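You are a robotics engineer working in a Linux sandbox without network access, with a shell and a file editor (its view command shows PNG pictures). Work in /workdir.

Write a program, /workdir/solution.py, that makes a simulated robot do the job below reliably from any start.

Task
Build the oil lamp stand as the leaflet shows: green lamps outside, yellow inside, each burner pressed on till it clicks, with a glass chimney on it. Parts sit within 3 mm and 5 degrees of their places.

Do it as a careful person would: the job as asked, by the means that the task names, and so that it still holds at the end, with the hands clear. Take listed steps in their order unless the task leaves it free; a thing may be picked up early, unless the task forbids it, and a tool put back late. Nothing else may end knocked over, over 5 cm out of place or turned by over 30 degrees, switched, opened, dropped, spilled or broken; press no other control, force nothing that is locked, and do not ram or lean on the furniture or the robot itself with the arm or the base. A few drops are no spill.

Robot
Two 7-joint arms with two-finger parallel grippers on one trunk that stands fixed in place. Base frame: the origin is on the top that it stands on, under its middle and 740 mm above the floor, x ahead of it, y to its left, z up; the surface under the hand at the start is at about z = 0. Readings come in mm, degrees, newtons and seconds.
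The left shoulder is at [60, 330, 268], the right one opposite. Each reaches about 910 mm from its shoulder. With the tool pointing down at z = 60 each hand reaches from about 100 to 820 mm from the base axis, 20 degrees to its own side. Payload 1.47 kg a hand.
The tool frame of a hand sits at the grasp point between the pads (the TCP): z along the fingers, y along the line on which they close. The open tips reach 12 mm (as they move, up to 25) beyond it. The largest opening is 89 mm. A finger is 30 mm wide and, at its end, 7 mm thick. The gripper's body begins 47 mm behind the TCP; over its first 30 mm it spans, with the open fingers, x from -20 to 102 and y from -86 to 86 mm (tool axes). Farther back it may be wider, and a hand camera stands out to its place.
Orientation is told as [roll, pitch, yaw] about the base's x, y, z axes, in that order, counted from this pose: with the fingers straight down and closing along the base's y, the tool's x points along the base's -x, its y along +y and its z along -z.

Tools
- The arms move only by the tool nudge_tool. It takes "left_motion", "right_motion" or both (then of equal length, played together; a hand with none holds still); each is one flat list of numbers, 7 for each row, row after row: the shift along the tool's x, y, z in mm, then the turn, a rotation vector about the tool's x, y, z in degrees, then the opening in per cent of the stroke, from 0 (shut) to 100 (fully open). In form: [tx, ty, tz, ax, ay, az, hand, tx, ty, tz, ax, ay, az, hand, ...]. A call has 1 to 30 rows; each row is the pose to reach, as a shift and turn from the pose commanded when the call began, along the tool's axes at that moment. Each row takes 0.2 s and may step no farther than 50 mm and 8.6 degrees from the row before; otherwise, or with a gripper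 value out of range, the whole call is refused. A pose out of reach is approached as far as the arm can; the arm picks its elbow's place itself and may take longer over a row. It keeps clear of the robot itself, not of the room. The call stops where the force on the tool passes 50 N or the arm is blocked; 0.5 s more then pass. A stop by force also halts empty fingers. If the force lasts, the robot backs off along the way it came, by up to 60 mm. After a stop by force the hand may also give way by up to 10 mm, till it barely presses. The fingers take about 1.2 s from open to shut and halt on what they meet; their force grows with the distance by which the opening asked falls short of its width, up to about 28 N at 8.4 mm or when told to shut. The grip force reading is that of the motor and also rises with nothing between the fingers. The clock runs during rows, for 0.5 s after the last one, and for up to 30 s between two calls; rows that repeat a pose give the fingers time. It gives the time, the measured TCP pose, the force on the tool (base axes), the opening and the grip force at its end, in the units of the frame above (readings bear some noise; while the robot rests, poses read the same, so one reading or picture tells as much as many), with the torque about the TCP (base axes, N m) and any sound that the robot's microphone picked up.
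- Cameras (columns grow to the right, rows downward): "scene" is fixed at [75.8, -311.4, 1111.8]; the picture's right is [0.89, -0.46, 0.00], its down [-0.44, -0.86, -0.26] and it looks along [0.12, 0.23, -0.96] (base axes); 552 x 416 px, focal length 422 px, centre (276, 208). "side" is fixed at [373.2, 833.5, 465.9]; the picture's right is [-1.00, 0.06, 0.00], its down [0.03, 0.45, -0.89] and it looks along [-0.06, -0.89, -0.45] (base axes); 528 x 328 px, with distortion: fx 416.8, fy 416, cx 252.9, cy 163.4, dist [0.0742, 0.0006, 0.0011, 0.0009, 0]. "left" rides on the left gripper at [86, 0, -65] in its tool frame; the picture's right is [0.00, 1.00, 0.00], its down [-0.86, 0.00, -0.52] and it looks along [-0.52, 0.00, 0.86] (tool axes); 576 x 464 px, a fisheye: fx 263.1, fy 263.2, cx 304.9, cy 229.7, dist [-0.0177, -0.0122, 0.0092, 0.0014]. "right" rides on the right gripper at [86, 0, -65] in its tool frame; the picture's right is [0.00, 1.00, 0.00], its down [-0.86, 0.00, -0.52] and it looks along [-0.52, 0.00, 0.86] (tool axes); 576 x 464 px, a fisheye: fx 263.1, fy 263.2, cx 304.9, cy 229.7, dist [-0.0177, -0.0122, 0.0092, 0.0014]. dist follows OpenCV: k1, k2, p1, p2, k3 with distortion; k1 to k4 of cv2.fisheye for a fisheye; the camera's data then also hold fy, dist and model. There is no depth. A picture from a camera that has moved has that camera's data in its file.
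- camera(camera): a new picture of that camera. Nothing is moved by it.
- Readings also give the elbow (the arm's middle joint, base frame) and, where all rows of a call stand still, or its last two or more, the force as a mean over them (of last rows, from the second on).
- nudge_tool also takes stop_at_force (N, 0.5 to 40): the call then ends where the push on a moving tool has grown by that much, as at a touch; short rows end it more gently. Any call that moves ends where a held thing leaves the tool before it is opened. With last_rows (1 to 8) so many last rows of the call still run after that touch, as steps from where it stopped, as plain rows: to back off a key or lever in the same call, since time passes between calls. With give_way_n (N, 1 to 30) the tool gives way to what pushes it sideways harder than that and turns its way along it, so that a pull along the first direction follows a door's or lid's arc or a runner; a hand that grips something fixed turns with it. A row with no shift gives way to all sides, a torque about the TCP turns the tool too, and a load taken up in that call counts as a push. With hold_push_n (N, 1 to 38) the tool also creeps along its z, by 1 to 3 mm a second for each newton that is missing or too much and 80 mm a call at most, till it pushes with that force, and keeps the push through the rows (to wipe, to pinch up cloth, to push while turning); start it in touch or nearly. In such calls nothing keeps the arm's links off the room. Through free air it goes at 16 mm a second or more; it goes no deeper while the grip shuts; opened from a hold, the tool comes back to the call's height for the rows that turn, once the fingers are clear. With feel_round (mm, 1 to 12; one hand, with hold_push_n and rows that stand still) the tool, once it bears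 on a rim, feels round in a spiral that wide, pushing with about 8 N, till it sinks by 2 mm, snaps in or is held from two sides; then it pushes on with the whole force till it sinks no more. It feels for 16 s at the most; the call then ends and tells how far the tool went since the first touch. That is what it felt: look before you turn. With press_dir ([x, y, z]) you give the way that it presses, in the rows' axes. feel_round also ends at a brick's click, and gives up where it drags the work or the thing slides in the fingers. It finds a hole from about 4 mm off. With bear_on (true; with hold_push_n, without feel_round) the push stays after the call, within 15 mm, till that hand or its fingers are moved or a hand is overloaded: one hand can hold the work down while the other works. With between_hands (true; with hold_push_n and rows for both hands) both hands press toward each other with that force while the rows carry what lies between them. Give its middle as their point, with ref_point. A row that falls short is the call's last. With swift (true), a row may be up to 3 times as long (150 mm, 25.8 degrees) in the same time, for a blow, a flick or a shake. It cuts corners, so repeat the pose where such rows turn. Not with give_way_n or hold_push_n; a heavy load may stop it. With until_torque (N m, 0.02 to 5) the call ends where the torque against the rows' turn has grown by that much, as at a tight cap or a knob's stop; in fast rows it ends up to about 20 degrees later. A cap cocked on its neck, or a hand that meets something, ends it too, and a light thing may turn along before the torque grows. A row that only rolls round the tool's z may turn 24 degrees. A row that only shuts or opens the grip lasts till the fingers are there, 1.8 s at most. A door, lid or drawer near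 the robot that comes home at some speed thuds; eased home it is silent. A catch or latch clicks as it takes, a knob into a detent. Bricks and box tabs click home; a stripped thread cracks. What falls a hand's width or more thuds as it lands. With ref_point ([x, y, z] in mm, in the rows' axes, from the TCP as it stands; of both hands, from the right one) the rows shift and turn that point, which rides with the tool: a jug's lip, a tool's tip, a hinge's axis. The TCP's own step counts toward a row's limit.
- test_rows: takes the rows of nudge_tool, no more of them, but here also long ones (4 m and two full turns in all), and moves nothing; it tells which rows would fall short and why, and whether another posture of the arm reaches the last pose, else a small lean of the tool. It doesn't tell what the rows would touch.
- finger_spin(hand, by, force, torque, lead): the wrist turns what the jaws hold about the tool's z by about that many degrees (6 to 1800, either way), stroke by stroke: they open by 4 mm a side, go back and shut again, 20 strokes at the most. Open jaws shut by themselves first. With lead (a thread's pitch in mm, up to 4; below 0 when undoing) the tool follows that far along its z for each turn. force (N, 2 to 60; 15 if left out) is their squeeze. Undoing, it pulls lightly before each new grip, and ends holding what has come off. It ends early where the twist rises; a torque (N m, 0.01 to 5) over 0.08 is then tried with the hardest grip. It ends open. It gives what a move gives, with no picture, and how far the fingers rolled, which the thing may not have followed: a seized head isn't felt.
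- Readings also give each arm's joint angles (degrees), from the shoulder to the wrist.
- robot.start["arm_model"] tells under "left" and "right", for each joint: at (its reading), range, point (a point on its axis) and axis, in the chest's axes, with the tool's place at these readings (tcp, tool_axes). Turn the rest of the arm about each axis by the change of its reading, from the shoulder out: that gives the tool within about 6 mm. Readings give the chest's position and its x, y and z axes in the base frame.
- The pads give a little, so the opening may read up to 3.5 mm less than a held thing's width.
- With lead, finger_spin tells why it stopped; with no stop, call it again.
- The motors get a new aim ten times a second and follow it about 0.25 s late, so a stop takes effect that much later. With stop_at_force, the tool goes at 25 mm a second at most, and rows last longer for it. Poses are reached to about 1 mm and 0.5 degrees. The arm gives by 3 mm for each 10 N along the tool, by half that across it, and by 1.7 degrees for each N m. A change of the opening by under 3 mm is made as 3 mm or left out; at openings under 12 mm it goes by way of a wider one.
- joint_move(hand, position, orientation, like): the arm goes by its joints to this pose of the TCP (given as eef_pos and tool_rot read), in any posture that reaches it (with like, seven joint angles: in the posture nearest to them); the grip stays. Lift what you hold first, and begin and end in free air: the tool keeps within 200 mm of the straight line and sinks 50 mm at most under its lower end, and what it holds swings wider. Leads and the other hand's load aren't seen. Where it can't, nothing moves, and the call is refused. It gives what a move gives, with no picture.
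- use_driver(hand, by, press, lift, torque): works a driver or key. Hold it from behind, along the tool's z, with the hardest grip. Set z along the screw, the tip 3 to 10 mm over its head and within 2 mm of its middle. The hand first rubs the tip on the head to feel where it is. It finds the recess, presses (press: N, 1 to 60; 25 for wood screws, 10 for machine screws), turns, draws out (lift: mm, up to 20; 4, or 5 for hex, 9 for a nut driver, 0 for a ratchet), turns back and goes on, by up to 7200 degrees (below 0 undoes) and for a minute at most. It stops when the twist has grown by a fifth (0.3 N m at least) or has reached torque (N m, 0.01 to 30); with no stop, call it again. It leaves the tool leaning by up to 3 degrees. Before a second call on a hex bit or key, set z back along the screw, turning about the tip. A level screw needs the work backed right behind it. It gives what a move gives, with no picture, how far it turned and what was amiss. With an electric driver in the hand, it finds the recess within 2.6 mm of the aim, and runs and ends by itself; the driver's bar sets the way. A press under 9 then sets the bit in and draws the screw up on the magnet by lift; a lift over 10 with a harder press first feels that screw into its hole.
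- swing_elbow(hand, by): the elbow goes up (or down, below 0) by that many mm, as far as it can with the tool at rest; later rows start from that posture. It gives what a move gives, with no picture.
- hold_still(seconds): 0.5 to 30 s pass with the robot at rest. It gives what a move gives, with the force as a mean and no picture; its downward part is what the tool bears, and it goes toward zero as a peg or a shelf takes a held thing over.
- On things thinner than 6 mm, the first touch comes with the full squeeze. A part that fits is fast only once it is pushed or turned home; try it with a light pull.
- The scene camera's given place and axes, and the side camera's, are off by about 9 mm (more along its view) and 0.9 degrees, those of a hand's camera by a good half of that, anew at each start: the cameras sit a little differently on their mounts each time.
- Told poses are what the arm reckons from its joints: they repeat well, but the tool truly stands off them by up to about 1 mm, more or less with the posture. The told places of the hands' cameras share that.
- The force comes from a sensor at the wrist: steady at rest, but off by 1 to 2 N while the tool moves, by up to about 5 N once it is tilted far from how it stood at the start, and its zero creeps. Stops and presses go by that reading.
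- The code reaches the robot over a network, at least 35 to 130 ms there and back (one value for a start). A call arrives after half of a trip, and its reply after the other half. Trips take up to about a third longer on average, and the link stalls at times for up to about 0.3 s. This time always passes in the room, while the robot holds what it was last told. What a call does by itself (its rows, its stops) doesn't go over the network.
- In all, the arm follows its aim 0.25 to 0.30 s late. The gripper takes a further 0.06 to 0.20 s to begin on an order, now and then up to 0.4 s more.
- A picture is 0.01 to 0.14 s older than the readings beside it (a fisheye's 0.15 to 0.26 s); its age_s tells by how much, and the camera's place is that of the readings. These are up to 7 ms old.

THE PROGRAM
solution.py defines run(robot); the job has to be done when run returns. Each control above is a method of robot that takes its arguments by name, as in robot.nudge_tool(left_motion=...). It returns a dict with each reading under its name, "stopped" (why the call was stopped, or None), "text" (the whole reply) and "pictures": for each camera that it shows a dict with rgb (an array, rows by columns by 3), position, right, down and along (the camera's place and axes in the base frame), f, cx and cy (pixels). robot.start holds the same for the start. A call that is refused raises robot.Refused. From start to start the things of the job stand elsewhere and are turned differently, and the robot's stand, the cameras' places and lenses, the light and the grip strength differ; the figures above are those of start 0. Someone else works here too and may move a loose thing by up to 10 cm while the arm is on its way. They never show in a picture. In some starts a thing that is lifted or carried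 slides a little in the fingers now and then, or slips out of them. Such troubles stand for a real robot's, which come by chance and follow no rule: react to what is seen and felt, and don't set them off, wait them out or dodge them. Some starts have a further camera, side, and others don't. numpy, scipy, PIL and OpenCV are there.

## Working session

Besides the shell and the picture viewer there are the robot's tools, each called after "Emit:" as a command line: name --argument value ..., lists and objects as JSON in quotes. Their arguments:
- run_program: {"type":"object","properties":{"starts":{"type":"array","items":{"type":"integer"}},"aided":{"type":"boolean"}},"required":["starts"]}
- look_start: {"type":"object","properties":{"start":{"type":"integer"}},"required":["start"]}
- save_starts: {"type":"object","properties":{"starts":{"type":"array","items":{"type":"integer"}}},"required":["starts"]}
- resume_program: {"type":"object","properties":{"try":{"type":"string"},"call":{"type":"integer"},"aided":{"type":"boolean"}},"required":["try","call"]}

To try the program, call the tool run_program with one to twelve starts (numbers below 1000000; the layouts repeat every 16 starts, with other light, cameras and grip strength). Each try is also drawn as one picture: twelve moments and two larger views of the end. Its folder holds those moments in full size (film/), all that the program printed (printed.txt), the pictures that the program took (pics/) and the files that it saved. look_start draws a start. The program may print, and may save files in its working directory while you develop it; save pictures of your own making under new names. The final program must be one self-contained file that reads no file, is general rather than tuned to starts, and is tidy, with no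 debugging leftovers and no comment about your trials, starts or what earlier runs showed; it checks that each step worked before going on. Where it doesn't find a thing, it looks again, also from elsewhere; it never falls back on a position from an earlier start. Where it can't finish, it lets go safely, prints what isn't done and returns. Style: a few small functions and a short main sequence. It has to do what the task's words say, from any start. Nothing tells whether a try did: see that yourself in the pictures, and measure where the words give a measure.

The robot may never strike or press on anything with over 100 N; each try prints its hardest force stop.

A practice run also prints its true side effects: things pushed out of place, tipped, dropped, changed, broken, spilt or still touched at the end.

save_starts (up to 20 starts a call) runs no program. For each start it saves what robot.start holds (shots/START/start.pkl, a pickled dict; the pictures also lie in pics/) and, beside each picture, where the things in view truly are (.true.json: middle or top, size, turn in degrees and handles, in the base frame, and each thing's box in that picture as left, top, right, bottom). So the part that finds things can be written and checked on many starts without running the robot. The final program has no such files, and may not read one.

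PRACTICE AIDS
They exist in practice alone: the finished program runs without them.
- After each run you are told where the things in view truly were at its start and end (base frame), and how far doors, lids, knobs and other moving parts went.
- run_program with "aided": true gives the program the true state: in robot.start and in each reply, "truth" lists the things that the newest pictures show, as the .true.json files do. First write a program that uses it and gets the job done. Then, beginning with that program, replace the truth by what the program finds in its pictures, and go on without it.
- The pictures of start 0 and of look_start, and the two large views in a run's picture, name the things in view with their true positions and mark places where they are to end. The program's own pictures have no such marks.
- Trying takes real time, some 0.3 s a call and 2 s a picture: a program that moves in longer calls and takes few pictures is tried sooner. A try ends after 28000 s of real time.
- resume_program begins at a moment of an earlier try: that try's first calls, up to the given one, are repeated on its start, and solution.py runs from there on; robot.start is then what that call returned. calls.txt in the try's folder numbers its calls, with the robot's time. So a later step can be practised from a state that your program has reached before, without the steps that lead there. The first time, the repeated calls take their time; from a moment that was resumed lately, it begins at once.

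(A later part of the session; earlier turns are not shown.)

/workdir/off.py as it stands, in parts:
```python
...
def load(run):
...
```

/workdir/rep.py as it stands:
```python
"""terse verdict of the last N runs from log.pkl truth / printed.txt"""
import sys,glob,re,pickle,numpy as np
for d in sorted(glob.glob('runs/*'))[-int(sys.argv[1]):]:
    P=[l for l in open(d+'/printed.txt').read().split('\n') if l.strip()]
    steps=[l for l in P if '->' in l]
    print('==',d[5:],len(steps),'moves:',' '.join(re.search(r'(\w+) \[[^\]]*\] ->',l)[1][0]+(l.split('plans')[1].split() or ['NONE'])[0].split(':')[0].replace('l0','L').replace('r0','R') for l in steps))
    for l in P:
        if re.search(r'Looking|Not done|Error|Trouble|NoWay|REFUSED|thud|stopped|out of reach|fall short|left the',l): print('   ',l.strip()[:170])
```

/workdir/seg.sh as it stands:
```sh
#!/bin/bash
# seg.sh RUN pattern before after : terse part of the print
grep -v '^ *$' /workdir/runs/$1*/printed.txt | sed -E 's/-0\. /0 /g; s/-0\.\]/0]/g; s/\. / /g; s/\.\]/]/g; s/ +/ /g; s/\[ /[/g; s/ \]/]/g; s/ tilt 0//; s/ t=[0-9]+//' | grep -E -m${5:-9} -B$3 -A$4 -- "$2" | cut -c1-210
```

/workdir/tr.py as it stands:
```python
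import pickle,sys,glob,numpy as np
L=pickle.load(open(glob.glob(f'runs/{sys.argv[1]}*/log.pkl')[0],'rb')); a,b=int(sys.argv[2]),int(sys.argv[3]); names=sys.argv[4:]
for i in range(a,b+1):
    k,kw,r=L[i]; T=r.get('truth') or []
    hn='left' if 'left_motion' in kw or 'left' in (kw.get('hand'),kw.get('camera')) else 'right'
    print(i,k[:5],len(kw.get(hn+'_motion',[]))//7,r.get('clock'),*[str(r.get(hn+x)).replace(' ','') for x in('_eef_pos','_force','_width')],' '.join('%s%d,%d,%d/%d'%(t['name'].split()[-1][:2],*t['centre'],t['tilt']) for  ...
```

Emit:
run_program --starts '[48,49,50,51,52,54,56,58]' --aided true

```text
start 48: the program ran to its end; ended at 705 s after 502 calls; force stops 0; side effects: pelita burner3 is still touched; picture: runs/048_start48/film.png
truly, at the start (base frame, mm): stand foot middle [448.0, -87.0, 30.0], turned -68.0 degrees; bamboo post middle [349.0, 397.0, 44.0], turned 100.0 degrees; bamboo post middle [279.0, -325.0, 44.0], turned -121.0 degrees; bamboo rail middle [277.0, 26.0, 8.0], turned -91.0 degrees; lamp tank middle [151.0, -477.0, 29.0], turned 70.0 degrees; lamp chimney middle [255.0, -426.0, 28.0], turned -115.0 degrees; lamp tank middle [145.0, 249.0, 29.0], turned -102.0 degrees; lamp chimney middle [507.0, 205.0, 28.0], turned 27.0 degrees; lamp tank middle [431.0, -421.0, 29.0], turned 63.0 degrees; lamp chimney middle [119.0, 109.0, 28.0], turned -103.0 degrees; lamp tank middle [201.0, 378.0, 29.0], turned -53.0 degrees; lamp chimney middle [155.0, -369.0, 28.0], turned 138.0 degrees; wick burner middle [412.0, 226.0, 17.0], turned -140.0 degrees; wick burner middle [246.0, -217.0, 17.0], turned 60.0 degrees; wick burner middle [314.0, 280.0, 17.0], turned 124.0 degrees; wick burner middle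 [298.0, -549.0, 17.0], turned 24.0 degrees
truly, at the end (base frame, mm): stand foot middle [448.0, -87.0, 30.0], turned -68.0 degrees; bamboo post middle [384.0, 73.0, 72.0], turned 52.0 degrees; bamboo post middle [513.0, -246.0, 72.0], turned -119.0 degrees; bamboo rail middle [449.0, -87.0, 98.0], turned -68.0 degrees; lamp tank middle [492.0, -195.0, 122.0], turned 17.0 degrees; lamp chimney middle [273.0, -434.0, 28.0], turned -111.0 degrees; lamp tank middle [224.0, -439.0, 24.0], turned 177.0 degrees; lamp chimney middle [507.0, 205.0, 28.0], turned 27.0 degrees; lamp tank middle [464.0, -123.0, 121.0], turned 107.0 degrees; lamp chimney middle [119.0, 109.0, 28.0], turned -103.0 degrees; lamp tank middle [221.0, 12.0, 24.0], turned 77.0 degrees; lamp chimney middle [155.0, -365.0, 28.0], turned 132.0 degrees; wick burner middle [226.0, -401.0, 24.0], turned 177.0 degrees; wick burner middle [464.0, -123.0, 160.0], turned 45.0 degrees; wick burner middle [183.0, 21.0, 24.0], turned 77.0 degrees; wick burner middle [174.0, -529.0, 327.0], turned 24.0 degrees

start 49: the program ran to its end; ended at 605 s after 439 calls; force stops 0; side effects: pelita tank0 on the floor; picture: runs/048_start49/film.png
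truly, at the start (base frame, mm): stand foot middle [386.0, -16.0, 30.0], turned -84.0 degrees; bamboo post middle [516.0, -48.0, 44.0], turned -122.0 degrees; bamboo post middle [138.0, -432.0, 44.0], turned -83.0 degrees; bamboo rail middle [189.0, 12.0, 8.0], turned -99.0 degrees; lamp tank middle [255.0, -300.0, 29.0], turned 76.0 degrees; lamp chimney middle [164.0, -250.0, 28.0], turned -127.0 degrees; lamp tank middle [200.0, 272.0, 29.0], turned -16.0 degrees; lamp chimney middle [361.0, 413.0, 28.0], turned -175.0 degrees; lamp tank middle [324.0, -377.0, 29.0], turned -164.0 degrees; lamp chimney middle [497.0, 135.0, 28.0], turned -103.0 degrees; lamp tank middle [396.0, 319.0, 29.0], turned -171.0 degrees; lamp chimney middle [556.0, -298.0, 28.0], turned 75.0 degrees; wick burner middle [524.0, 22.0, 17.0], turned 87.0 degrees; wick burner middle [519.0, -157.0, 17.0], turned 169.0 degrees; wick burner middle [260.0, 368.0, 17.0], turned 154.0 degrees; wick burner middle [441.0, -332.0, 17.0], turned 130.0 degrees
truly, at the end (base frame, mm): stand foot middle [386.0, -3.0, 30.0], turned -84.0 degrees; bamboo post middle [369.0, 169.0, 72.0], turned -108.0 degrees; bamboo post middle [403.0, -173.0, 72.0], turned 34.0 degrees; bamboo rail middle [387.0, -1.0, 98.0], turned -85.0 degrees; lamp tank middle [511.0, -998.0, -716.0], turned -25.0 degrees; lamp chimney middle [164.0, -250.0, 28.0], turned -127.0 degrees; lamp tank middle [555.0, 123.0, 24.0], turned -143.0 degrees; lamp chimney middle [361.0, 413.0, 28.0], turned -175.0 degrees; lamp tank middle [569.0, -256.0, 24.0], turned 104.0 degrees; lamp chimney middle [558.0, 186.0, 28.0], turned -171.0 degrees; lamp tank middle [449.0, 126.0, 24.0], turned -173.0 degrees; lamp chimney middle [557.0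, -303.0, 28.0], turned 74.0 degrees; wick burner middle [532.0, 154.0, 24.0], turned 37.0 degrees; wick burner middle [531.0, -265.0, 24.0], turned -76.0 degrees; wick burner middle [444.0, 164.0, 24.0], turned 7.0 degrees; wick burner middle [441.0, -332.0, 17.0], turned 130.0 degrees

start 50: the program ran to its end; ended at 487 s after 336 calls; force stops 1, the hardest at 83 N; side effects: pelita tank1 on the floor; pelita tank2 on the floor; picture: runs/048_start50/film.png
truly, at the start (base frame, mm): stand foot middle [431.0, 32.0, 30.0], turned -84.0 degrees; bamboo post middle [547.0, 433.0, 44.0], turned -10.0 degrees; bamboo post middle [279.0, -121.0, 44.0], turned -63.0 degrees; bamboo rail middle [294.0, 127.0, 8.0], turned -91.0 degrees; lamp tank middle [514.0, -316.0, 29.0], turned -111.0 degrees; lamp chimney middle [494.0, -221.0, 28.0], turned -84.0 degrees; lamp tank middle [470.0, 293.0, 29.0], turned 141.0 degrees; lamp chimney middle [211.0, 380.0, 28.0], turned 91.0 degrees; lamp tank middle [176.0, -24.0, 29.0], turned -24.0 degrees; lamp chimney middle [122.0, 170.0, 28.0], turned -67.0 degrees; lamp tank middle [389.0, 600.0, 29.0], turned 157.0 degrees; lamp chimney middle [86.0, -224.0, 28.0], turned 108.0 degrees; wick burner middle [474.0, 489.0, 17.0], turned -154.0 degrees; wick burner middle [175.0, -404.0, 17.0], turned -90.0 degrees; wick burner middle [345.0, 441.0, 17.0], turned -158.0 degrees; wick burner middle [99.0, -121.0, 17.0], turned 43.0 degrees
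truly, at the end (base frame, mm): stand foot middle [319.0, 22.0, 30.0], turned -54.0 degrees; bamboo post middle [216.0, 160.0, 72.0], turned 9.0 degrees; bamboo post middle [421.0, -116.0, 72.0], turned -22.0 degrees; bamboo rail middle [318.0, 21.0, 98.0], turned -53.0 degrees; lamp tank middle [591.0, 271.0, 29.0], turned 23.0 degrees; lamp chimney middle [494.0, -221.0, 28.0], turned -84.0 degrees; lamp tank middle [-318.0, -153.0, -716.0], turned -91.0 degrees; lamp chimney middle [211.0, 381.0, 28.0], turned 90.0 degrees; lamp tank middle [-519.0, 1019.0, -716.0], turned 93.0 degrees; lamp chimney middle [122.0, 170.0, 28.0], turned -67.0 degrees; lamp tank middle [200.0, 317.0, 24.0], turned 151.0 degrees; lamp chimney middle [86.0, -224.0, 28.0], turned 108.0 degrees; wick burner middle [219.0, 351.0, 24.0], turned -29.0 degrees; wick burner middle [175.0, -404.0, 17.0], turned -90.0 degrees; wick burner middle [340.0, 443.0, 17.0], turned -150.0 degrees; wick burner middle [99.0, -121.0, 17.0], turned 43.0 degrees

start 51: the program ran to its end; ended at 288 s after 201 calls; force stops 0; side effects: pelita rail is still touched; picture: runs/048_start51/film.png
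truly, at the start (base frame, mm): stand foot middle [417.0, -248.0, 30.0], turned -91.0 degrees; bamboo post middle [285.0, -109.0, 44.0], turned -117.0 degrees; bamboo post middle [411.0, -617.0, 44.0], turned 17.0 degrees; bamboo rail middle [192.0, -264.0, 8.0], turned -89.0 degrees; lamp tank middle [228.0, -508.0, 29.0], turned -117.0 degrees; lamp chimney middle [115.0, -462.0, 28.0], turned 149.0 degrees; lamp tank middle [413.0, 163.0, 29.0], turned -88.0 degrees; lamp chimney middle [559.0, 54.0, 28.0], turned 123.0 degrees; lamp tank middle [425.0, -523.0, 29.0], turned 102.0 degrees; lamp chimney middle [324.0, 191.0, 28.0], turned -7.0 degrees; lamp tank middle [536.0, -69.0, 29.0], turned -158.0 degrees; lamp chimney middle [155.0, -601.0, 28.0], turned 83.0 degrees; wick burner middle [208.0, 27.0, 17.0], turned -67.0 degrees; wick burner middle [351.0, -506.0, 17.0], turned -121.0 degrees; wick burner middle [185.0, 100.0, 17.0], turned 107.0 degrees; wick burner middle [511.0, -282.0, 17.0], turned 88.0 degrees
truly, at the end (base frame, mm): stand foot middle [417.0, -248.0, 30.0], turned -91.0 degrees; bamboo post middle [420.0, -76.0, 72.0], turned -132.0 degrees; bamboo post middle [415.0, -420.0, 72.0], turned 32.0 degrees; bamboo rail middle [179.0, -527.0, 319.0], turned -150.0 degrees; lamp tank middle [228.0, -508.0, 29.0], turned -117.0 degrees; lamp chimney middle [115.0, -462.0, 28.0], turned 149.0 degrees; lamp tank middle [413.0, 163.0, 29.0], turned -88.0 degrees; lamp chimney middle [559.0, 54.0, 28.0], turned 123.0 degrees; lamp tank middle [425.0, -523.0, 29.0], turned 102.0 degrees; lamp chimney middle [324.0, 191.0, 28.0], turned -7.0 degrees; lamp tank middle [536.0, -69.0, 29.0], turned -158.0 degrees; lamp chimney middle [155.0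, -601.0, 28.0], turned 83.0 degrees; wick burner middle [208.0, 27.0, 17.0], turned -67.0 degrees; wick burner middle [351.0, -506.0, 17.0], turned -121.0 degrees; wick burner middle [185.0, 100.0, 17.0], turned 107.0 degrees; wick burner middle [511.0, -282.0, 17.0], turned 88.0 degrees

start 52: the program ran to its end; ended at 673 s after 469 calls; force stops 1, the hardest at 116 N; side effects: pelita burner2 is still touched; picture: runs/048_start52/film.png
truly, at the start (base frame, mm): stand foot middle [426.0, 74.0, 30.0], turned 69.0 degrees; bamboo post middle [771.0, 498.0, 44.0], turned 89.0 degrees; bamboo post middle [312.0, -233.0, 44.0], turned 20.0 degrees; bamboo rail middle [319.0, 239.0, 8.0], turned -131.0 degrees; lamp tank middle [29.0, -104.0, 29.0], turned -165.0 degrees; lamp chimney middle [103.0, 107.0, 28.0], turned -113.0 degrees; lamp tank middle [708.0, 202.0, 29.0], turned 21.0 degrees; lamp chimney middle [592.0, 314.0, 28.0], turned -161.0 degrees; lamp tank middle [-42.0, -154.0, 29.0], turned 46.0 degrees; lamp chimney middle [479.0, 426.0, 28.0], turned 34.0 degrees; lamp tank middle [623.0, 436.0, 29.0], turned 147.0 degrees; lamp chimney middle [134.0, 29.0, 28.0], turned -13.0 degrees; wick burner middle [430.0, 517.0, 17.0], turned 21.0 degrees; wick burner middle [226.0, -204.0, 17.0], turned -31.0 degrees; wick burner middle [178.0, 274.0, 17.0], turned 101.0 degrees; wick burner middle [196.0, -288.0, 17.0], turned -54.0 degrees
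truly, at the end (base frame, mm): stand foot middle [426.0, 74.0, 30.0], turned 69.0 degrees; bamboo post middle [487.0, 234.0, 72.0], turned 56.0 degrees; bamboo post middle [363.0, -87.0, 72.0], turned 54.0 degrees; bamboo rail middle [425.0, 74.0, 98.0], turned -111.0 degrees; lamp tank middle [321.0, -220.0, 24.0], turned -21.0 degrees; lamp chimney middle [103.0, 107.0, 28.0], turned -113.0 degrees; lamp tank middle [226.0, 15.0, 24.0], turned -145.0 degrees; lamp chimney middle [592.0, 314.0, 28.0], turned -161.0 degrees; lamp tank middle [429.0, 89.0, 130.0], turned -20.0 degrees; lamp chimney middle [479.0, 426.0, 28.0], turned 34.0 degrees; lamp tank middle [468.0, 183.0, 121.0], turned 100.0 degrees; lamp chimney middle [134.0, 29.0, 28.0], turned -13.0 degrees; wick burner middle [468.0, 183.0, 160.0], turned 13.0 degrees; wick burner middle [226.0, -204.0, 17.0], turned -31.0 degrees; wick burner middle [176.0, 528.0, 322.0], turned 112.0 degrees; wick burner middle [196.0, -288.0, 17.0], turned -54.0 degrees

start 54: the program ran to its end; ended at 1018 s after 712 calls; force stops 0; side effects: none; picture: runs/048_start54/film.png
truly, at the start (base frame, mm): stand foot middle [327.0, -17.0, 30.0], turned 90.0 degrees; bamboo post middle [476.0, 151.0, 44.0], turned 173.0 degrees; bamboo post middle [440.0, -458.0, 44.0], turned 175.0 degrees; bamboo rail middle [205.0, 2.0, 8.0], turned -91.0 degrees; lamp tank middle [121.0, -76.0, 29.0], turned 16.0 degrees; lamp chimney middle [190.0, -250.0, 28.0], turned -44.0 degrees; lamp tank middle [79.0, 68.0, 29.0], turned 162.0 degrees; lamp chimney middle [566.0, 321.0, 28.0], turned -71.0 degrees; lamp tank middle [457.0, -125.0, 29.0], turned 174.0 degrees; lamp chimney middle [349.0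, 334.0, 28.0], turned -139.0 degrees; lamp tank middle [-10.0, 213.0, 29.0], turned -130.0 degrees; lamp chimney middle [341.0, -330.0, 28.0], turned -158.0 degrees; wick burner middle [469.0, 15.0, 17.0], turned -62.0 degrees; wick burner middle [470.0, -280.0, 17.0], turned 86.0 degrees; wick burner middle [270.0, 355.0, 17.0], turned -158.0 degrees; wick burner middle [294.0, -488.0, 17.0], turned 106.0 degrees
truly, at the end (base frame, mm): stand foot middle [327.0, -17.0, 30.0], turned 90.0 degrees; bamboo post middle [326.0, 155.0, 72.0], turned 157.0 degrees; bamboo post middle [328.0, -189.0, 72.0], turned -125.0 degrees; bamboo rail middle [327.0, -17.0, 98.0], turned -90.0 degrees; lamp tank middle [328.0, -133.0, 121.0], turned 121.0 degrees; lamp chimney middle [327.0, -55.0, 181.0], turned 14.0 degrees; lamp tank middle [326.0, 22.0, 121.0], turned -153.0 degrees; lamp chimney middle [326.0, 21.0, 181.0], turned -130.0 degrees; lamp tank middle [327.0, -56.0, 121.0], turned -126.0 degrees; lamp chimney middle [327.0, 100.0, 181.0], turned -171.0 degrees; lamp tank middle [327.0, 99.0, 121.0], turned -71.0 degrees; lamp chimney middle [328.0, -133.0, 181.0], turned -112.0 degrees; wick burner middle [326.0, 22.0, 160.0], turned -62.0 degrees; wick burner middle [327.0, -56.0, 160.0], turned 117.0 degrees; wick burner middle [327.0, 99.0, 160.0], turned 143.0 degrees; wick burner middle [328.0, -133.0, 160.0], turned 179.0 degrees

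start 56: the program ran to its end; ended at 1293 s after 942 calls; force stops 0; side effects: pelita burner1 is still touched; picture: runs/048_start56/film.png
truly, at the start (base frame, mm): stand foot middle [354.0, 9.0, 30.0], turned -86.0 degrees; bamboo post middle [477.0, 221.0, 44.0], turned 175.0 degrees; bamboo post middle [502.0, -52.0, 44.0], turned 72.0 degrees; bamboo rail middle [201.0, 13.0, 8.0], turned 90.0 degrees; lamp tank middle [282.0, -268.0, 29.0], turned 174.0 degrees; lamp chimney middle [361.0, -271.0, 28.0], turned 149.0 degrees; lamp tank middle [346.0, 511.0, 29.0], turned 86.0 degrees; lamp chimney middle [567.0, 268.0, 28.0], turned 127.0 degrees; lamp tank middle [500.0, -153.0, 29.0], turned 164.0 degrees; lamp chimney middle [155.0, 263.0, 28.0], turned 83.0 degrees; lamp tank middle [257.0, 297.0, 29.0], turned 61.0 degrees; lamp chimney middle [505.0, -225.0, 28.0], turned 63.0 degrees; wick burner middle [431.0, 368.0, 17.0], turned 63.0 degrees; wick burner middle [313.0, -377.0, 17.0], turned 150.0 degrees; wick burner middle [251.0, 416.0, 17.0], turned -96.0 degrees; wick burner middle [537.0, -374.0, 17.0], turned -101.0 degrees
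truly, at the end (base frame, mm): stand foot middle [354.0, 9.0, 30.0], turned -86.0 degrees; bamboo post middle [344.0, 181.0, 72.0], turned 176.0 degrees; bamboo post middle [364.0, -163.0, 72.0], turned 72.0 degrees; bamboo rail middle [353.0, 8.0, 98.0], turned 93.0 degrees; lamp tank middle [548.0, -229.0, 29.0], turned 129.0 degrees; lamp chimney middle [361.0, -271.0, 28.0], turned 149.0 degrees; lamp tank middle [351.0, 46.0, 121.0], turned 16.0 degrees; lamp chimney middle [567.0, 268.0, 28.0], turned 127.0 degrees; lamp tank middle [355.0, -31.0, 121.0], turned -180.0 degrees; lamp chimney middle [155.0, 263.0, 28.0], turned 83.0 degrees; lamp tank middle [346.0, 125.0, 121.0], turned 78.0 degrees; lamp chimney middle [499.0, -230.0, 28.0], turned 58.0 degrees; wick burner middle [351.0, 46.0, 160.0], turned 23.0 degrees; wick burner middle [175.0, -529.0, 328.0], turned 122.0 degrees; wick burner middle [346.0, 125.0, 160.0], turned -156.0 degrees; wick burner middle [355.0, -31.0, 160.0], turned -71.0 degrees

start 58: the program ran to its end; ended at 541 s after 389 calls; force stops 0; side effects: pelita burner0 on the floor; pelita tank3 on the floor; pelita burner1 is still touched; picture: runs/048_start58/film.png
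truly, at the start (base frame, mm): stand foot middle [417.0, 165.0, 30.0], turned -99.0 degrees; bamboo post middle [368.0, 450.0, 44.0], turned 29.0 degrees; bamboo post middle [537.0, 101.0, 44.0], turned 179.0 degrees; bamboo rail middle [266.0, 78.0, 8.0], turned -89.0 degrees; lamp tank middle [178.0, -93.0, 29.0], turned 150.0 degrees; lamp chimney middle [234.0, -234.0, 28.0], turned -74.0 degrees; lamp tank middle [194.0, 295.0, 29.0], turned -85.0 degrees; lamp chimney middle [575.0, 396.0, 28.0], turned -111.0 degrees; lamp tank middle [354.0, -265.0, 29.0], turned -142.0 degrees; lamp chimney middle [478.0, 472.0, 28.0], turned 32.0 degrees; lamp tank middle [193.0, 113.0, 29.0], turned 179.0 degrees; lamp chimney middle [300.0, -385.0, 28.0], turned -169.0 degrees; wick burner middle [202.0, 556.0, 17.0], turned -83.0 degrees; wick burner middle [511.0, -103.0, 17.0], turned -159.0 degrees; wick burner middle [205.0, 411.0, 17.0], turned 101.0 degrees; wick burner middle [370.0, -358.0, 17.0], turned 17.0 degrees
truly, at the end (base frame, mm): stand foot middle [416.0, 164.0, 30.0], turned -99.0 degrees; bamboo post middle [445.0, 334.0, 72.0], turned -3.0 degrees; bamboo post middle [388.0, -5.0, 72.0], turned 149.0 degrees; bamboo rail middle [416.0, 164.0, 98.0], turned -99.0 degrees; lamp tank middle [387.0, -323.0, 24.0], turned 62.0 degrees; lamp chimney middle [234.0, -234.0, 28.0], turned -74.0 degrees; lamp tank middle [422.0, 202.0, 121.0], turned -110.0 degrees; lamp chimney middle [575.0, 396.0, 28.0], turned -111.0 degrees; lamp tank middle [406.0, 76.0, 130.0], turned 175.0 degrees; lamp chimney middle [478.0, 472.0, 28.0], turned 32.0 degrees; lamp tank middle [796.0, 2733.0, -716.0], turned 179.0 degrees; lamp chimney middle [300.0, -385.0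, 28.0], turned -169.0 degrees; wick burner middle [796.0, 2771.0, -716.0], turned 179.0 degrees; wick burner middle [173.0, -530.0, 328.0], turned 138.0 degrees; wick burner middle [422.0, 202.0, 160.0], turned -5.0 degrees; wick burner middle [367.0, -363.0, 17.0], turned 11.0 degrees
```

```bash
cd /workdir; python3 rep.py 8; for s in 48 49 50 52 56 58; do echo == $s; ./seg.sh 048_start$s thud 9 1 1 | cut -c1-120; done
```

```text
== 048_start48 12 moves: pL pR rR tl-15 tl-30 tR tr15 tr-30 bL bL bR bR
    Looking again: the tank is not in the right hand.
    [466] nudge_tool ['heard: thud, thud, thud']
    [467] nudge_tool ['heard: thud']
    Looking again: the tank is not where it was.
== 048_start49 10 moves: pL pr-30 rL tL tl-15 tR tR bL bR bR
    [433] nudge_tool ['stopped in row 5 (right hand): the held thing left the tool; the commanded pose is now the measured one']
    [434] nudge_tool ['heard: thud, thud, thud, thud']
    Looking again: the burner is not where it was.
== 048_start50 8 moves: pL pR rL tL tL tR tR bL
    [330] nudge_tool ['heard: thud, thud, thud', 'stopped in row 1 (left hand): the force on the tool passed its limit at 83 N (the readings are from after the stop); the com
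    [331] nudge_tool ['heard: thud, thud, thud, thud']
    [332] hold_still ['heard: thud, thud']
    Looking again: the burner is not where it was.
    [334] nudge_tool ['heard: thud, thud']
== 048_start51 3 moves: pR pR rr-30
    Looking again: the post is not where it was.
    Looking again: the right hand can't get there.
    Looking again: the right hand can't get there.
    Looking again: the right hand can't get there.
    Looking again: the right hand can't get there.
    Looking again: the right hand can't get there.
== 048_start52 10 moves: pl15 pR rL tL tL tR tR bL bL bl-30
    Looking again: the burner is not in the left hand.
    [447] nudge_tool ['heard: snap, thud', 'stopped in row 2 (left hand): the force on the tool passed its limit at 116 N (the readings are from after the stop); the commande
    [448] nudge_tool ['heard: thud']
    Looking again: the tank is not where it was.
== 048_start54 17 moves: pL pR rR tl-30 tL tR tR tR bL bL bR bR bR cL cL cr-15 cR
    Looking again: the left hand can't get there.
    [328] nudge_tool ['right hand out of reach, approached as far as the arm can: row 3 (row 3: the arm would meet the other arm; short by 17.0 mm and 0.0 degrees)']
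    Looking again: something is in the way of the burner.
== 048_start56 16 moves: pL pR rL tL tL tL tR tR bL bL bR bR bR bR bR bR
    Looking again: the tank is not in the left hand.
    [462] nudge_tool ['stopped in row 3 (left hand): the held thing left the tool; the commanded pose is now the measured one']
    Looking again: the tank is not where it was.
    Looking again: the tank is not where it was.
    Looking again: the tank is not where it was.
    Looking again: the tank is not where it was.
    Looking again: the tank is not where it was.
== 048_start58 10 moves: pL pL rl-15 tL tl-30 tR tL bL bl-15 bR
    [363] nudge_tool ['heard: snap, thud, thud']
    Looking again: the tank is not where it was.
== 48
 [-3.5 4.7 -16.4] [-0.1 -0.1 -0.6] [-1 0.8 21.9]
 [439] nudge_tool ['heard: snap']
 [-4.3 5.5 -18.9] [-0.8 1 -4.6] [-0.4 -0.2 19.6]
 see burner [-0.1 0.8 -2.3 0 0.9 0] 0.63 err[-0.1 1.2 -1.5] [444]
burner [247 -217] -> [464 -124 144] [444] plans r0:5 l0:7
 see burner [-0.7 0.3 0 0 0 0] 0.75 err[0 0.5 -0.5] [454]
 grip 42.4 [0.5 0.1 -0.2] [457]
 slid -0.5 0.53 err[0.3 0.6 0.8] [463]
 see tank [-0.3 0.4 0 0 0 0] 0.75 err[0 -0.1 0] [463]
 [466] nudge_tool ['heard: thud, thud, thud']
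 touch [0.1 0.3 -1.1 -0.2 0 0] [0.6 0.1 -1.2] [466]
== 49
 [-0.4 -0.2 -2.2] [0 -0.1 -0.7] [-0.2 0.2 3.8]
 [-0.8 -0.4 -3.6] [0 -0.2 -0.7] [0 0.3 5.5]
 [-1.4 -0.7 -5.5] [-0.4 -0.1 -0.8] [0.9 -0.2 8.1]
 [-1.7 -1.3 -7.9] [-0.2 -0.1 -0.9] [-0.3 -0.2 11.6]
 [-2.5 -1.9 -10.4] [-0.2 -0.2 -1] [-0.6 0.1 14.1]
 [-3.2 -2.4 -12.9] [-0.3 0 -1.2] [-0.3 -0.8 18.8]
 [432] nudge_tool ['heard: snap']
 [-3.9 -3.2 -15.4] [-1.1 -0.4 -3] [-2.6 -1.3 21.1]
 [433] nudge_tool ['stopped in row 5 (right hand): the held thing left the tool; the commanded pose is now the measured 
 [434] nudge_tool ['heard: thud, thud, thud, thud']
 see burner [-3.6 -1.9 -0.4 0.5 0.8 0] 0.13 err[-55.3 -216.2 136.4] tilt 90 [436]
== 50
 [-0.1 -0.4 -0.4] [0 0 0] [0 0 0]
 [-0.5 0.3 -1.5] [0.2 -0.1 -0.5] [0.1 0.1 1.3]
 [-0.9 0.5 -2.8] [-0.2 0.5 -0.5] [0.1 -0.6 3.6]
 [-1.4 0.5 -4.5] [-0.1 0.4 -0.5] [0 0.9 5.6]
 [-2.1 0.9 -6.7] [-0.2 0.5 -0.6] [0.2 -0.1 8.3]
 [-2.9 1.1 -9.2] [0.3 0.5 -0.6] [-0.4 0.4 13.2]
 [-4 1.4 -11.7] [0.2 0.3 -0.7] [0.3 0.6 16.2]
 [328] nudge_tool ['heard: snap']
 [-4.9 1.9 -14.2] [-0.3 0.1 -1.8] [-0.4 1.2 19.9]
 [330] nudge_tool ['heard: thud, thud, thud', 'stopped in row 1 (left hand): the force on the tool passed its limit at 8
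 [331] nudge_tool ['heard: thud, thud, thud, thud']
== 52
 [-10.6 4 -36.1] [-0.6 0.2 -8.8] [-1.3 -0.1 42.3]
 [0.1 -0.1 0] [0 0 0] [0 0 0]
 [-0.4 0.1 -1] [-0.1 0 -1.3] [0.1 0.1 0]
 [-0.4 0.1 -2.3] [0.1 -0.1 -1.7] [0.2 0 1.5]
 [-0.7 0.3 -3.5] [0 -0.3 -1.8] [0.3 0.7 3.8]
 [-1.1 0.7 -5] [-0.4 -0.2 -1.8] [0.7 0.3 5.5]
 [-1.6 1.1 -6.9] [-0.2 -0.2 -1.8] [0.4 0.5 8.5]
 [-2.4 1.7 -9.4] [-0.2 -0.1 -1.9] [-0.3 -0.1 11.5]
 [-3.2 2 -11.9] [-0.4 0.1 -2] [-0.2 -0.4 16]
 [447] nudge_tool ['heard: snap, thud', 'stopped in row 2 (left hand): the force on the tool passed its limit at 116 N (
 [448] nudge_tool ['heard: thud']
== 56
== 58
 [-8.1 4.3 -33.7] [-0.8 0 -12] [-1.3 0.8 38.7]
 [-8.9 4.8 -36.2] [-0.9 0.1 -12.1] [-0.8 0.3 42.1]
 [0.1 0 0.2] [0 0 0] [0 0 0]
 [-0.4 0.1 -1] [0.3 0 -0.9] [0 0 0.9]
 [-0.4 0.1 -2] [0.5 0 -1] [-0.1 0.2 2.7]
 [-1.1 0.3 -3.3] [0.3 -0.1 -1] [0.4 0.5 4.1]
 [-1.8 0.7 -5] [-0.2 0.1 -1.1] [0.9 0 6.8]
 [-2.3 0.9 -7.2] [-0.1 0.1 -1.2] [0.4 -0.2 10.1]
 [-3.1 1.2 -9.7] [0.2 0 -1.3] [-1 0.3 13.7]
 [363] nudge_tool ['heard: snap, thud, thud']
 [-4.3 1.5 -12.2] [-1.7 0.4 -2.8] [-2.2 -1 15.7]
```

```bash
cd /workdir && for i in 5 6 7 8 9 10 11 12; do echo "#### ex$i"; cat ex$i.py | cut -c1-220; done; python3 tr.py 048_start56 455 464 tank burner | cut -c1-230
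```

```text
#### ex5
def run(robot):
    hands=[Hand(robot,n) for n in ('left','right')]
    views=[View(robot.start['pictures']['scene'])]+[View(robot.start['pictures'][h.name],h) for h in hands]
    score,leaflet=find_leaflet(views); print(score,leaflet[:2,3],heading(leaflet))
    room=Room(hands,leaflet)
    for h in hands: park(h,room); print(h.name,h.polar().round(),h.joints)
    robot.camera(camera='scene')
    for h in hands:
        v=survey(h,room); print(len(v),h.joints); park(h,room); print(h.name,h.polar().round(),h.joints)
#### ex6
def jm(hand,q):
    q=np.array(q,float); m=hand.place_of(q)
    like=[-q[1],(q[0]-480)/5,0,205-q[0]/4.8,0,80,q[3]-180]
    try:
        r=hand.robot.joint_move(hand=hand.name,position=[float(v) for v in m[:3,3]],orientation=[0,float(q[4]),float(wrap(heading(m)))],like=[float(v) for v in like])
        hand.read(r); hand.aim=hand.pose
        print(hand.name,q,r['clock'],hand.joints.round(),difference(m,hand.pose).round(1)); return True
    except hand.robot.Refused as e: print(hand.name,q,'REFUSED',e)
def run(robot):
    hands=[Hand(robot,n) for n in ('left','right')]
    views=[View(robot.start['pictures']['scene'])]+[View(robot.start['pictures'][h.name],h) for h in hands]
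    score,leaflet=find_leaflet(views); print(score,leaflet[:2,3],heading(leaflet))
    room=Room(hands,leaflet)
    for h in hands:
        p=h.polar(); h.follow(h.arc([p,[p[0],p[1],340,p[3],0],[300,p[1],340,p[3],0]]))
        jm(h,(230,60,340,90,0))
    robot.camera(camera='scene')
    for hand in hands:
        spots = [(340, 60, 290, 90, 0)] + [(520, azimuth, 290, 90, 0) for azimuth in (45,15,-15,-45)]+[(330, -60, 290, 90, 0)]
        spots += [(340, azimuth, 290, 250, 0) for azimuth in (-65,-35,0,35,70)]
        for spot in map(np.array, spots):
            while spot[0] > 240 and room_for(hand, room, [hand.place_of(spot)])[0] < 30: spot[0] -= 40
            if jm(hand,spot): hand.look()
        jm(hand,(230,60,340,90,0))
#### ex7
def run(robot):
    h=mk(robot,'left'); st(h)
    h.glide(raised(h.aim,-4)); st(h)
    g=h.aim
    for k in range(1,20):
        h.play([raised(g,-k)]*2); st(h,k)
        if h.force[2]>25: break
#### ex8
def run(robot):
    h=mk(robot,'left'); g0=h.aim
    up=pose(347.3,123.5,185,0,0,heading(g0))@DOWN
    def bad(): return 'thud' in h.text
    h.glide(up); h.glide(raised(up,-9),3); h.jaws(55); st(h,'released')
    h.glide(raised(up,15)); h.jaws(33); h.glide(raised(up,6))
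    for f in (8,16,24,32,37):
        h.play([h.aim]*6,hold_push_n=f,give_way_n=1); st(h,f); print(h.pose[2,:3].round(3))
        if bad(): return
    h.glide(raised(h.aim,15)); h.jaws(14)
    top=pose(352.7,45.6,150+24.5+3,0,0,93)@DOWN
    h.glide(raised(h.aim,30)); h.glide(raised(top,45))
    for k in range(6):
        h.glide(top); h.play([h.aim]*10,hold_push_n=30,give_way_n=1); st(h,'t2')
        if bad(): return
#### ex9
def go(h,p,rows=2):
    h.read(h.robot.nudge_tool(**h.rows([p]*rows))); h.aim=p
def press(h,limit,verbose):
    start,place,rest=h.aim,h.pose[:3,3].copy(),h.force.copy(); path=[start]; worst=0; z0=None
    shift=np.zeros(3)
    for k in range(30):
        f=h.force-rest
        if f[2]>limit: break
        if f[2]<1: place=h.pose[:3,3].copy(); z0=shift[2]; shift[2]-=0.8
        else:
            shift[:2]+=0.2*f[:2]-(h.pose[:2,3]-place[:2])*0.5
            depth=z0-shift[2]; step=min(0.8+0.3*depth,2.5)
            shift+=np.r_[shift[:2]/depth,-1]*step
        path.append(pose(*shift)@start); go(h,path[-1])
        f=h.force-rest; worst=max(worst,np.hypot(*f[:2])/(f[2]+4))
        if verbose: print('  ',shift.round(1),(h.pose[:3,3]-place).round(1),f.round(1))
        if bad(): return -1
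    h.read(h.robot.nudge_tool(**h.rows(path[::-1]))); h.aim=start
    return -2 if bad() else worst
def run(robot):
    h=mk(robot,'right'); robot.camera(camera='scene'); st(h,'start'); h.jaws(0)
    yaw=90*round((heading(h.aim)-96)/90); n=0
    for x in (-117,-39,39,117):
      W=[]
      for k in range(4):
        top=along(x,150+2,yaw,0)
        T=[t for t in REC.last['truth'] if t['name']=='lamp tank' and np.hypot(*(top[:2,3]-t['centre'][:2]))<20]
        if T: top[:2,3]=T[0]['centre'][:2]
        if k==0: h.glide(raised(top,25))
        h.glide(top); w=press(h,34,n==0); n+=1; W.append(round(w,2))
        if w<0: st(h,'BAD %d %s'%(n,W)); return
      st(h,str(np.array(W))); h.glide(raised(top,25))
#### ex10
def go(h,ps):
    h.read(h.robot.nudge_tool(**h.rows(ps))); h.aim=ps[-1]
def run(robot):
    h=mk(robot,'left'); h.opening=0; robot.camera(camera='scene'); up=h.aim; rng=np.random.default_rng(1); n=0
    for name,off,tilt in (('clean',0.0,0),('off',1.0,0),('tilt',0.3,3),('both',1.5,3)):
        for k in range(15):
            T={t['name']:np.array(t['centre']) for t in REC.last['truth'] if t['centre'][1]>130 and t['centre'][2]>110}
            a=rng.uniform(0,6.28); base=pose(*(T['lamp tank']-T['wick burner'])[:2]*0.5*(k>0))@up if off==0 else up
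            if off==0: up=base
            p=pose(off*np.cos(a),off*np.sin(a))@base@pose(z=12)@pose(pitch=tilt*rng.choice([-1,1]))@pose(z=-12)
            go(h,[p]+[raised(p,-z) for z in np.arange(1.5,9.2,1.5)]+[raised(p,-9)]); f=h.force
            if bad(): st(h,'BAD down %s %d'%(name,k)); return
            go(h,[raised(p,-4),p,up,up])
            if bad(): st(h,'BAD up %s %d'%(name,k)); return
        print(name,f,end='; ')
    st(h,'end')
#### ex11
def run(robot):
    h=mk(robot,'left'); h.opening=0; l=mk(robot,'right'); rng=np.random.default_rng(2); h.glide(raised(h.aim,5)); where(h,heading(h.aim))
    end=pose(436.2,-17.7,100,0,25,-84)@DOWN@pose(z=-tip_reach(56))
    hover(l,end); l.jaws(68); l.glide(raised(end,80)); assert l.play(l.line(end,5),stop_at_force=5); l.jaws(0); print(l.width,l.force); assert l.width>54; bear(l,25); where(l,'held')
    for phase in ('held','free'):
        for k in range(30):
            h.read(robot.hold_still(seconds=.5)); robot.camera(camera='scene')
            if k%5==0: print(REC.last['right_force'][2],end='; ')
            T={t['name']:np.array(t['centre']) for t in REC.last['truth'] if 130<t['centre'][1]<170 and t['centre'][2]>110}
            d=T['lamp tank']+(0,0,42.5)-T['wick burner']+np.r_[rng.normal(0,.3,2),0]
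            p=pose(*d)@h.pose
            go(h,[raised(p,8)]*2+[raised(p,z) for z in np.arange(7.5,-.1,-1.5)]+[p])
            if bad(): return where(h,'BAD down %s %d'%(phase,k))
            h.opening=53; go(h,[p])
            if bad(): return where(h,'BAD drop %s %d'%(phase,k))
            go(h,[raised(p,-2.5)]); h.opening=0; go(h,[raised(p,-2.5)])
            if bad(): return where(h,'BAD grip %s %d'%(phase,k))
            go(h,[raised(p,2),raised(p,7),raised(p,12),raised(p,12)])
            if bad(): return where(h,'BAD up %s %d'%(phase,k))
        where(h,'%s %s'%(phase,REC.last['right_force']))
        if phase=='held': l.read(robot.hold_still(seconds=.5)); l.play(l.line(l.pose,2)); l.jaws(68); l.glide(raised(l.pose,70),10)
#### ex12
def run(robot):
    h=mk(robot,'right'); rng=np.random.default_rng(2)
    def find(name,at):
        return min((t for t in REC.last['truth'] if name in t['name']),key=lambda t:np.hypot(*(np.array(t['centre'][:2])-at)))
    robot.camera(camera='scene'); B=(246,-217); K=(431,-421)
    h.glide(pose(400,-330,263)@DOWN); hover(h,pose(*B,0,yaw=-60)@DOWN,200); h.jaws(63)
    for k in range(2):
        robot.camera(camera='right'); b=find('burner',B)['centre']
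        g=grip_pose(BURNER,pose(*b[:2]),-60,0); h.glide(raised(g,50*(1-k)),10)
    h.jaws(0); print(h.width); h.glide(raised(g,130)); hover(h,pose(*K,0,yaw=-60)@DOWN,160)
    for k in range(60):
        h.read(robot.hold_still(seconds=.5)); robot.camera(camera='right')
        t=find('tank',K); K=t['centre'][:2]; b=find('burner',K)
        print('%d,%d/%d/%d'%(*K,t['tilt'],t['yaw']),b['yaw'],end='; ')
        if t['tilt']>5 or abs(h.width-43)>3: return where(h,'BAD')
        d=np.array(t['centre'])+(0,0,42.5)-b['centre']+np.r_[rng.normal(0,.5,2),0]
        p=pose(*d)@h.pose
        h.glide(raised(p,12)); go(h,[raised(p,8)]*2+[raised(p,z) for z in np.arange(7.5,-.1,-1.5)]+[p])
        h.opening=53; go(h,[p])
        go(h,[raised(p,-2.5)]); h.opening=0; go(h,[raised(p,-2.5)])
        go(h,[raised(p,2),raised(p,7),raised(p,12),raised(p,12)])
455 nudge 2 639.7 [350.5,45.6,188.2] [0.9,-0.1,3.9] 32.7 ta351,46,121/0 ta356,-31,121/0 ta346,125,121/0 bu350,46,161/0 bu346,125,160/0
456 nudge 2 640.7 [350.4,45.8,188.1] [0.7,-1.1,5.1] 32.7 ta351,46,121/0 ta356,-31,121/0 ta346,125,121/0 bu350,46,161/0 bu346,125,160/0
457 nudge 2 641.7 [350.7,45.9,188.1] [-0.3,-0.5,8.4] 32.7 ta351,46,121/0 ta356,-31,121/0 ta346,125,121/0 bu350,46,161/0 bu346,125,160/0
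458 nudge 2 642.7 [350.6,45.8,188.0] [0.0,0.0,11.6] 33.3 ta351,46,121/0 ta356,-31,121/0 ta346,125,121/0 bu350,46,161/0 bu346,125,160/0
459 nudge 2 643.7 [350.4,46.0,187.8] [-0.3,-0.4,16.2] 33.6 ta351,46,121/0 ta356,-31,121/0 ta346,125,121/0 bu351,46,161/0 bu346,125,160/0
460 nudge 2 644.7 [350.2,45.7,187.5] [0.2,0.0,19.1] 33.9 ta351,46,121/0 ta356,-31,121/0 ta346,125,121/0 bu351,46,161/0 bu346,125,160/0
461 nudge 2 646.2 [349.5,46.5,184.5] [-2.9,0.4,19.6] 41.7 ta351,46,121/0 ta356,-31,121/0 ta346,125,121/0 bu351,46,160/0 bu346,125,160/0
462 nudge 5 648.5 [348.9,46.8,186.9] [-0.1,0.0,1.0] 33.3 ta351,46,121/0 ta356,-31,121/0 ta346,125,121/0 bu351,46,160/0 bu346,125,160/0
463 nudge 13 651.7 [349.0,46.8,247.6] [0.4,-0.4,-0.1] 53.1 ta351,46,121/0 ta356,-31,121/0 ta346,125,121/0 bu351,46,160/0 bu346,125,160/0
464 hold_ 0 652.8 [175.3,-530.0,340.3] [0.6,-0.8,-0.7] 57.6 ta351,46,121/0 ta356,-31,121/0 ta346,125,121/0 bu351,46,160/0 bu346,125,160/0
```

```bash
cd /workdir && ./seg.sh 048_start51 "^rail" 0 8 1 | cut -c1-150; echo; ./seg.sh 048_start56 "^tank.*r0:" 0 8 9 | tail -22| cut -c1-150; echo; ./seg.sh 048_start54 "^tank" 0 7 1 | cut -c1-250; ./seg.sh 048_start54 "^tank" 0 0 9 | cut -c1-150; ./seg.sh 048_start54 "other arm" 3 1 9 | cut -c1-150
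```

```text
rail [192 -264] -> [417 -248 90] [163] plans r-30:16 r-15:16 r30:16
 see rail [0.1 -0.2 0 0 0 -0.1] 0.97 err[0.3 0.5 0] [169]
 grip 56.1 [-0.9 -0.1 0.4] [172]
 slid -0.5 0.8 err[0.6 0.1 0.6] [178]
 see post [0 0 0 0 0 0] 0.0 err[-0.1 0 -0.5] [178]
Looking again: the post is not where it was.
Looking again: the right hand can't get there.
Looking again: the right hand can't get there.
Looking again: the right hand can't get there.

tank [500 -153] -> [355 -31 92] [332] plans r0:6 l0:9
 see tank [0.5 0.3 0 0 0 0] 0.83 err[0.6 0.2 0] [342]
 grip 47.7 [0.7 -0.3 -0.1] [345]
 slid -0.5 0.66 err[-0.3 -0.8 0.2] [351]
 see rail [0.6 -0.4 0 0 0 0] 0.98 err[0.3 0.5 0] [351]
 touch [0 0.4 0.1 0 0.2 0] [0.6 -0.4 -0.3] [354]
 see tank [0.7 0 0.8 0.2 -1.1 0] 0.81 err[-0.1 -0.3 0.8] [358]
tank [282 -268] -> [360 -108 92] [358] plans r0:6 l0:8
 see tank [-0.1 0.1 0 0 0 0] 0.84 err[-0.3 0.2 0] [364]
 grip 48.0 [0.5 -0.4 -0.3] [367]
 slid 0.5 0.67 err[0.2 -0.7 -0.8] [373]
 see rail [0.3 -0.3 0 0 0 0] 0.91 err[0.6 0.7 0] [373]
 touch [-0.2 0 -0.2 -0.1 0 0] [0.7 -0.3 -0.5] [376]
 see tank [0.3 -0.1 -0.6 0.1 -0.2 0] 0.79 err[0.4 -0.5 -0.6] [380]
burner [251 416] -> [347 125 144] [380] plans l0:5 l15:10
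 see burner [-0.1 0.7 0 0 0 0] 0.81 err[-0.1 0.3 -0.5] [389]

tank [-10 215] -> [327 101 92] [188] plans l-30:15 l-15:16 l30:17
 see tank [1.1 -1.1 0 0 0 0] 0.74 err[0.9 0.8 0] [201]
 grip 47.1 [0.6 0 0.5] [204]
Looking again: the left hand can't get there.
 leaflet [0 0 0 0 0 0] 0.75 foot [327.5 -16.5] 90.2 0.3 err[0.5 0.5 -0.5]
tay 457 -125 0.80, tay 79 68 0.76, tag 461 439 0.74, tag 121 -76 0.74, bu 469 16 0.64, bu 470 -279 0.63, bu 294 -487 0.61, bu 270 356 0.59, ch 341 -329 0.46, ch 349 335 0.44, ch 566 322 0.42, ch 190 -250 0.37, 
tank [461 439] -> [327 101 92] [299] plans l0:6 l15:11
 see tank [-0.4 0 0 0 0 0] 0.76 err[-0.4 1.2 0] [305]
tank [-10 215] -> [327 101 92] [188] plans l-30:15 l-15:16 l30:17
--
tank [461 439] -> [327 101 92] [299] plans l0:6 l15:11
--
tank [79 68] -> [327 22 92] [321] plans r0:9 l0:9
--
tank [457 -125] -> [327 -56 92] [350] plans r0:6 l0:6
--
tank [121 -76] -> [328 -134 92] [372] plans r0:6 l0:7
 touch [0 0.2 -0.4 -0.1 -0.1 0.2] [0.3 0.1 -0.3] [317]
 see tank [0.6 0.4 -0.4 0.2 -0.3 0] 0.74 err[-0.1 0.9 -0.4] [321]
tank [79 68] -> [327 22 92] [321] plans r0:9 l0:9
 [328] nudge_tool ['right hand out of reach, approached as far as the arm can: row 3 (row 3: the arm would meet the other arm; short by 17.0 mm and 0.
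 see tank [0 -0.2 0 0 0 0] 0.88 err[0.3 0.3 0] [334]
```

```bash
cd /workdir && ./seg.sh 048_start56 "^burner" 0 7 4 | grep -v '^ \[' | tail -12 | cut -c1-150; ./seg.sh 048_start56 "Looking" 2 0 2 | cut -c1-150; python3 - <<'E'
import pickle,numpy as np,cv2
L=pickle.load(open('/workdir/runs/048_start56/log.pkl','rb'))
last=None
for i,l in enumerate(L):
    for t in l[2].get('truth',[]):
        if t['name']=='lamp tank' and t['centre'][1]<-80 and i>370:
            c=np.round(np.array(t['centre'])/5)*5
            if last is None or np.abs(c-last).max()>6: print(i,l[0],t['centre'],t['tilt'],l[2].get('clock'),l[2]['text'][:0])
            last=c
L=pickle.load(open('/workdir/runs/048_start51/log.pkl','rb'))
cv2.imwrite('/workdir/v/a.png',L[178][2]['pictures']['right']['rgb'][...,::-1])
E
```

```text
 slid 0.0 0.63 err[-0.4 -0.4 0.5] [483]
 see tank [0.5 -0.2 0 0 0 0] 0.77 err[-0.2 0.3 0] [483]
 touch [0 0.2 -0.2 0.4 0 0.1] [1.1 -0.6 0] [486]
--
burner [312 -377] -> [360 -108 144] [499] plans r0:5 l15:23
 see burner [0.3 -0.1 0 0 0 0] 0.83 err[-0.3 -0.1 -0.5] [506]
 grip 43.2 [0.7 -0.8 -0.2] [509]
 slid 0.5 0.57 err[0.4 -0.3 0] [515]
 see tank [-2.2 5.2 0 0 0 0] 0.17 err[10.7 -75.1 0] [515]
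Looking again: the tank is not where it was.
 leaflet [0 0 0 0 0 0] 0.73 foot [354.2 9] 93.6 0.23 err[0.2 0 -0.5]
bu 241 -359 0.63, ch 499 -231 0.47, ch 361 -271 0.47, ch 566 268 0.45, ch 155 262 0.38, cl [542 -226] 26cl [722 -428] 49
 see tank [0.7 0.1 0 0 0 0] 0.87 err[-0.2 -0.1 0] [222]
 grip 0.0 [-0.1 0.1 0.2] [225]
Looking again: the tank is not in the left hand.
--
 slid 0.5 0.57 err[0.4 -0.3 0] [515]
 see tank [-2.2 5.2 0 0 0 0] 0.17 err[10.7 -75.1 0] [515]
Looking again: the tank is not where it was.
371 test_rows [360.0, -148.0, 204.0] 0 None 
374 nudge_tool [361.0, -108.0, 204.0] 0 532.9 
375 nudge_tool [360.0, -108.0, 140.0] 0 534.7 
376 nudge_tool [360.0, -108.0, 121.0] 0 537.9 
430 nudge_tool [448.0, -123.0, 32.0] 146 611.3 
431 nudge_tool [548.0, -229.0, 29.0] 111 612.3 
```

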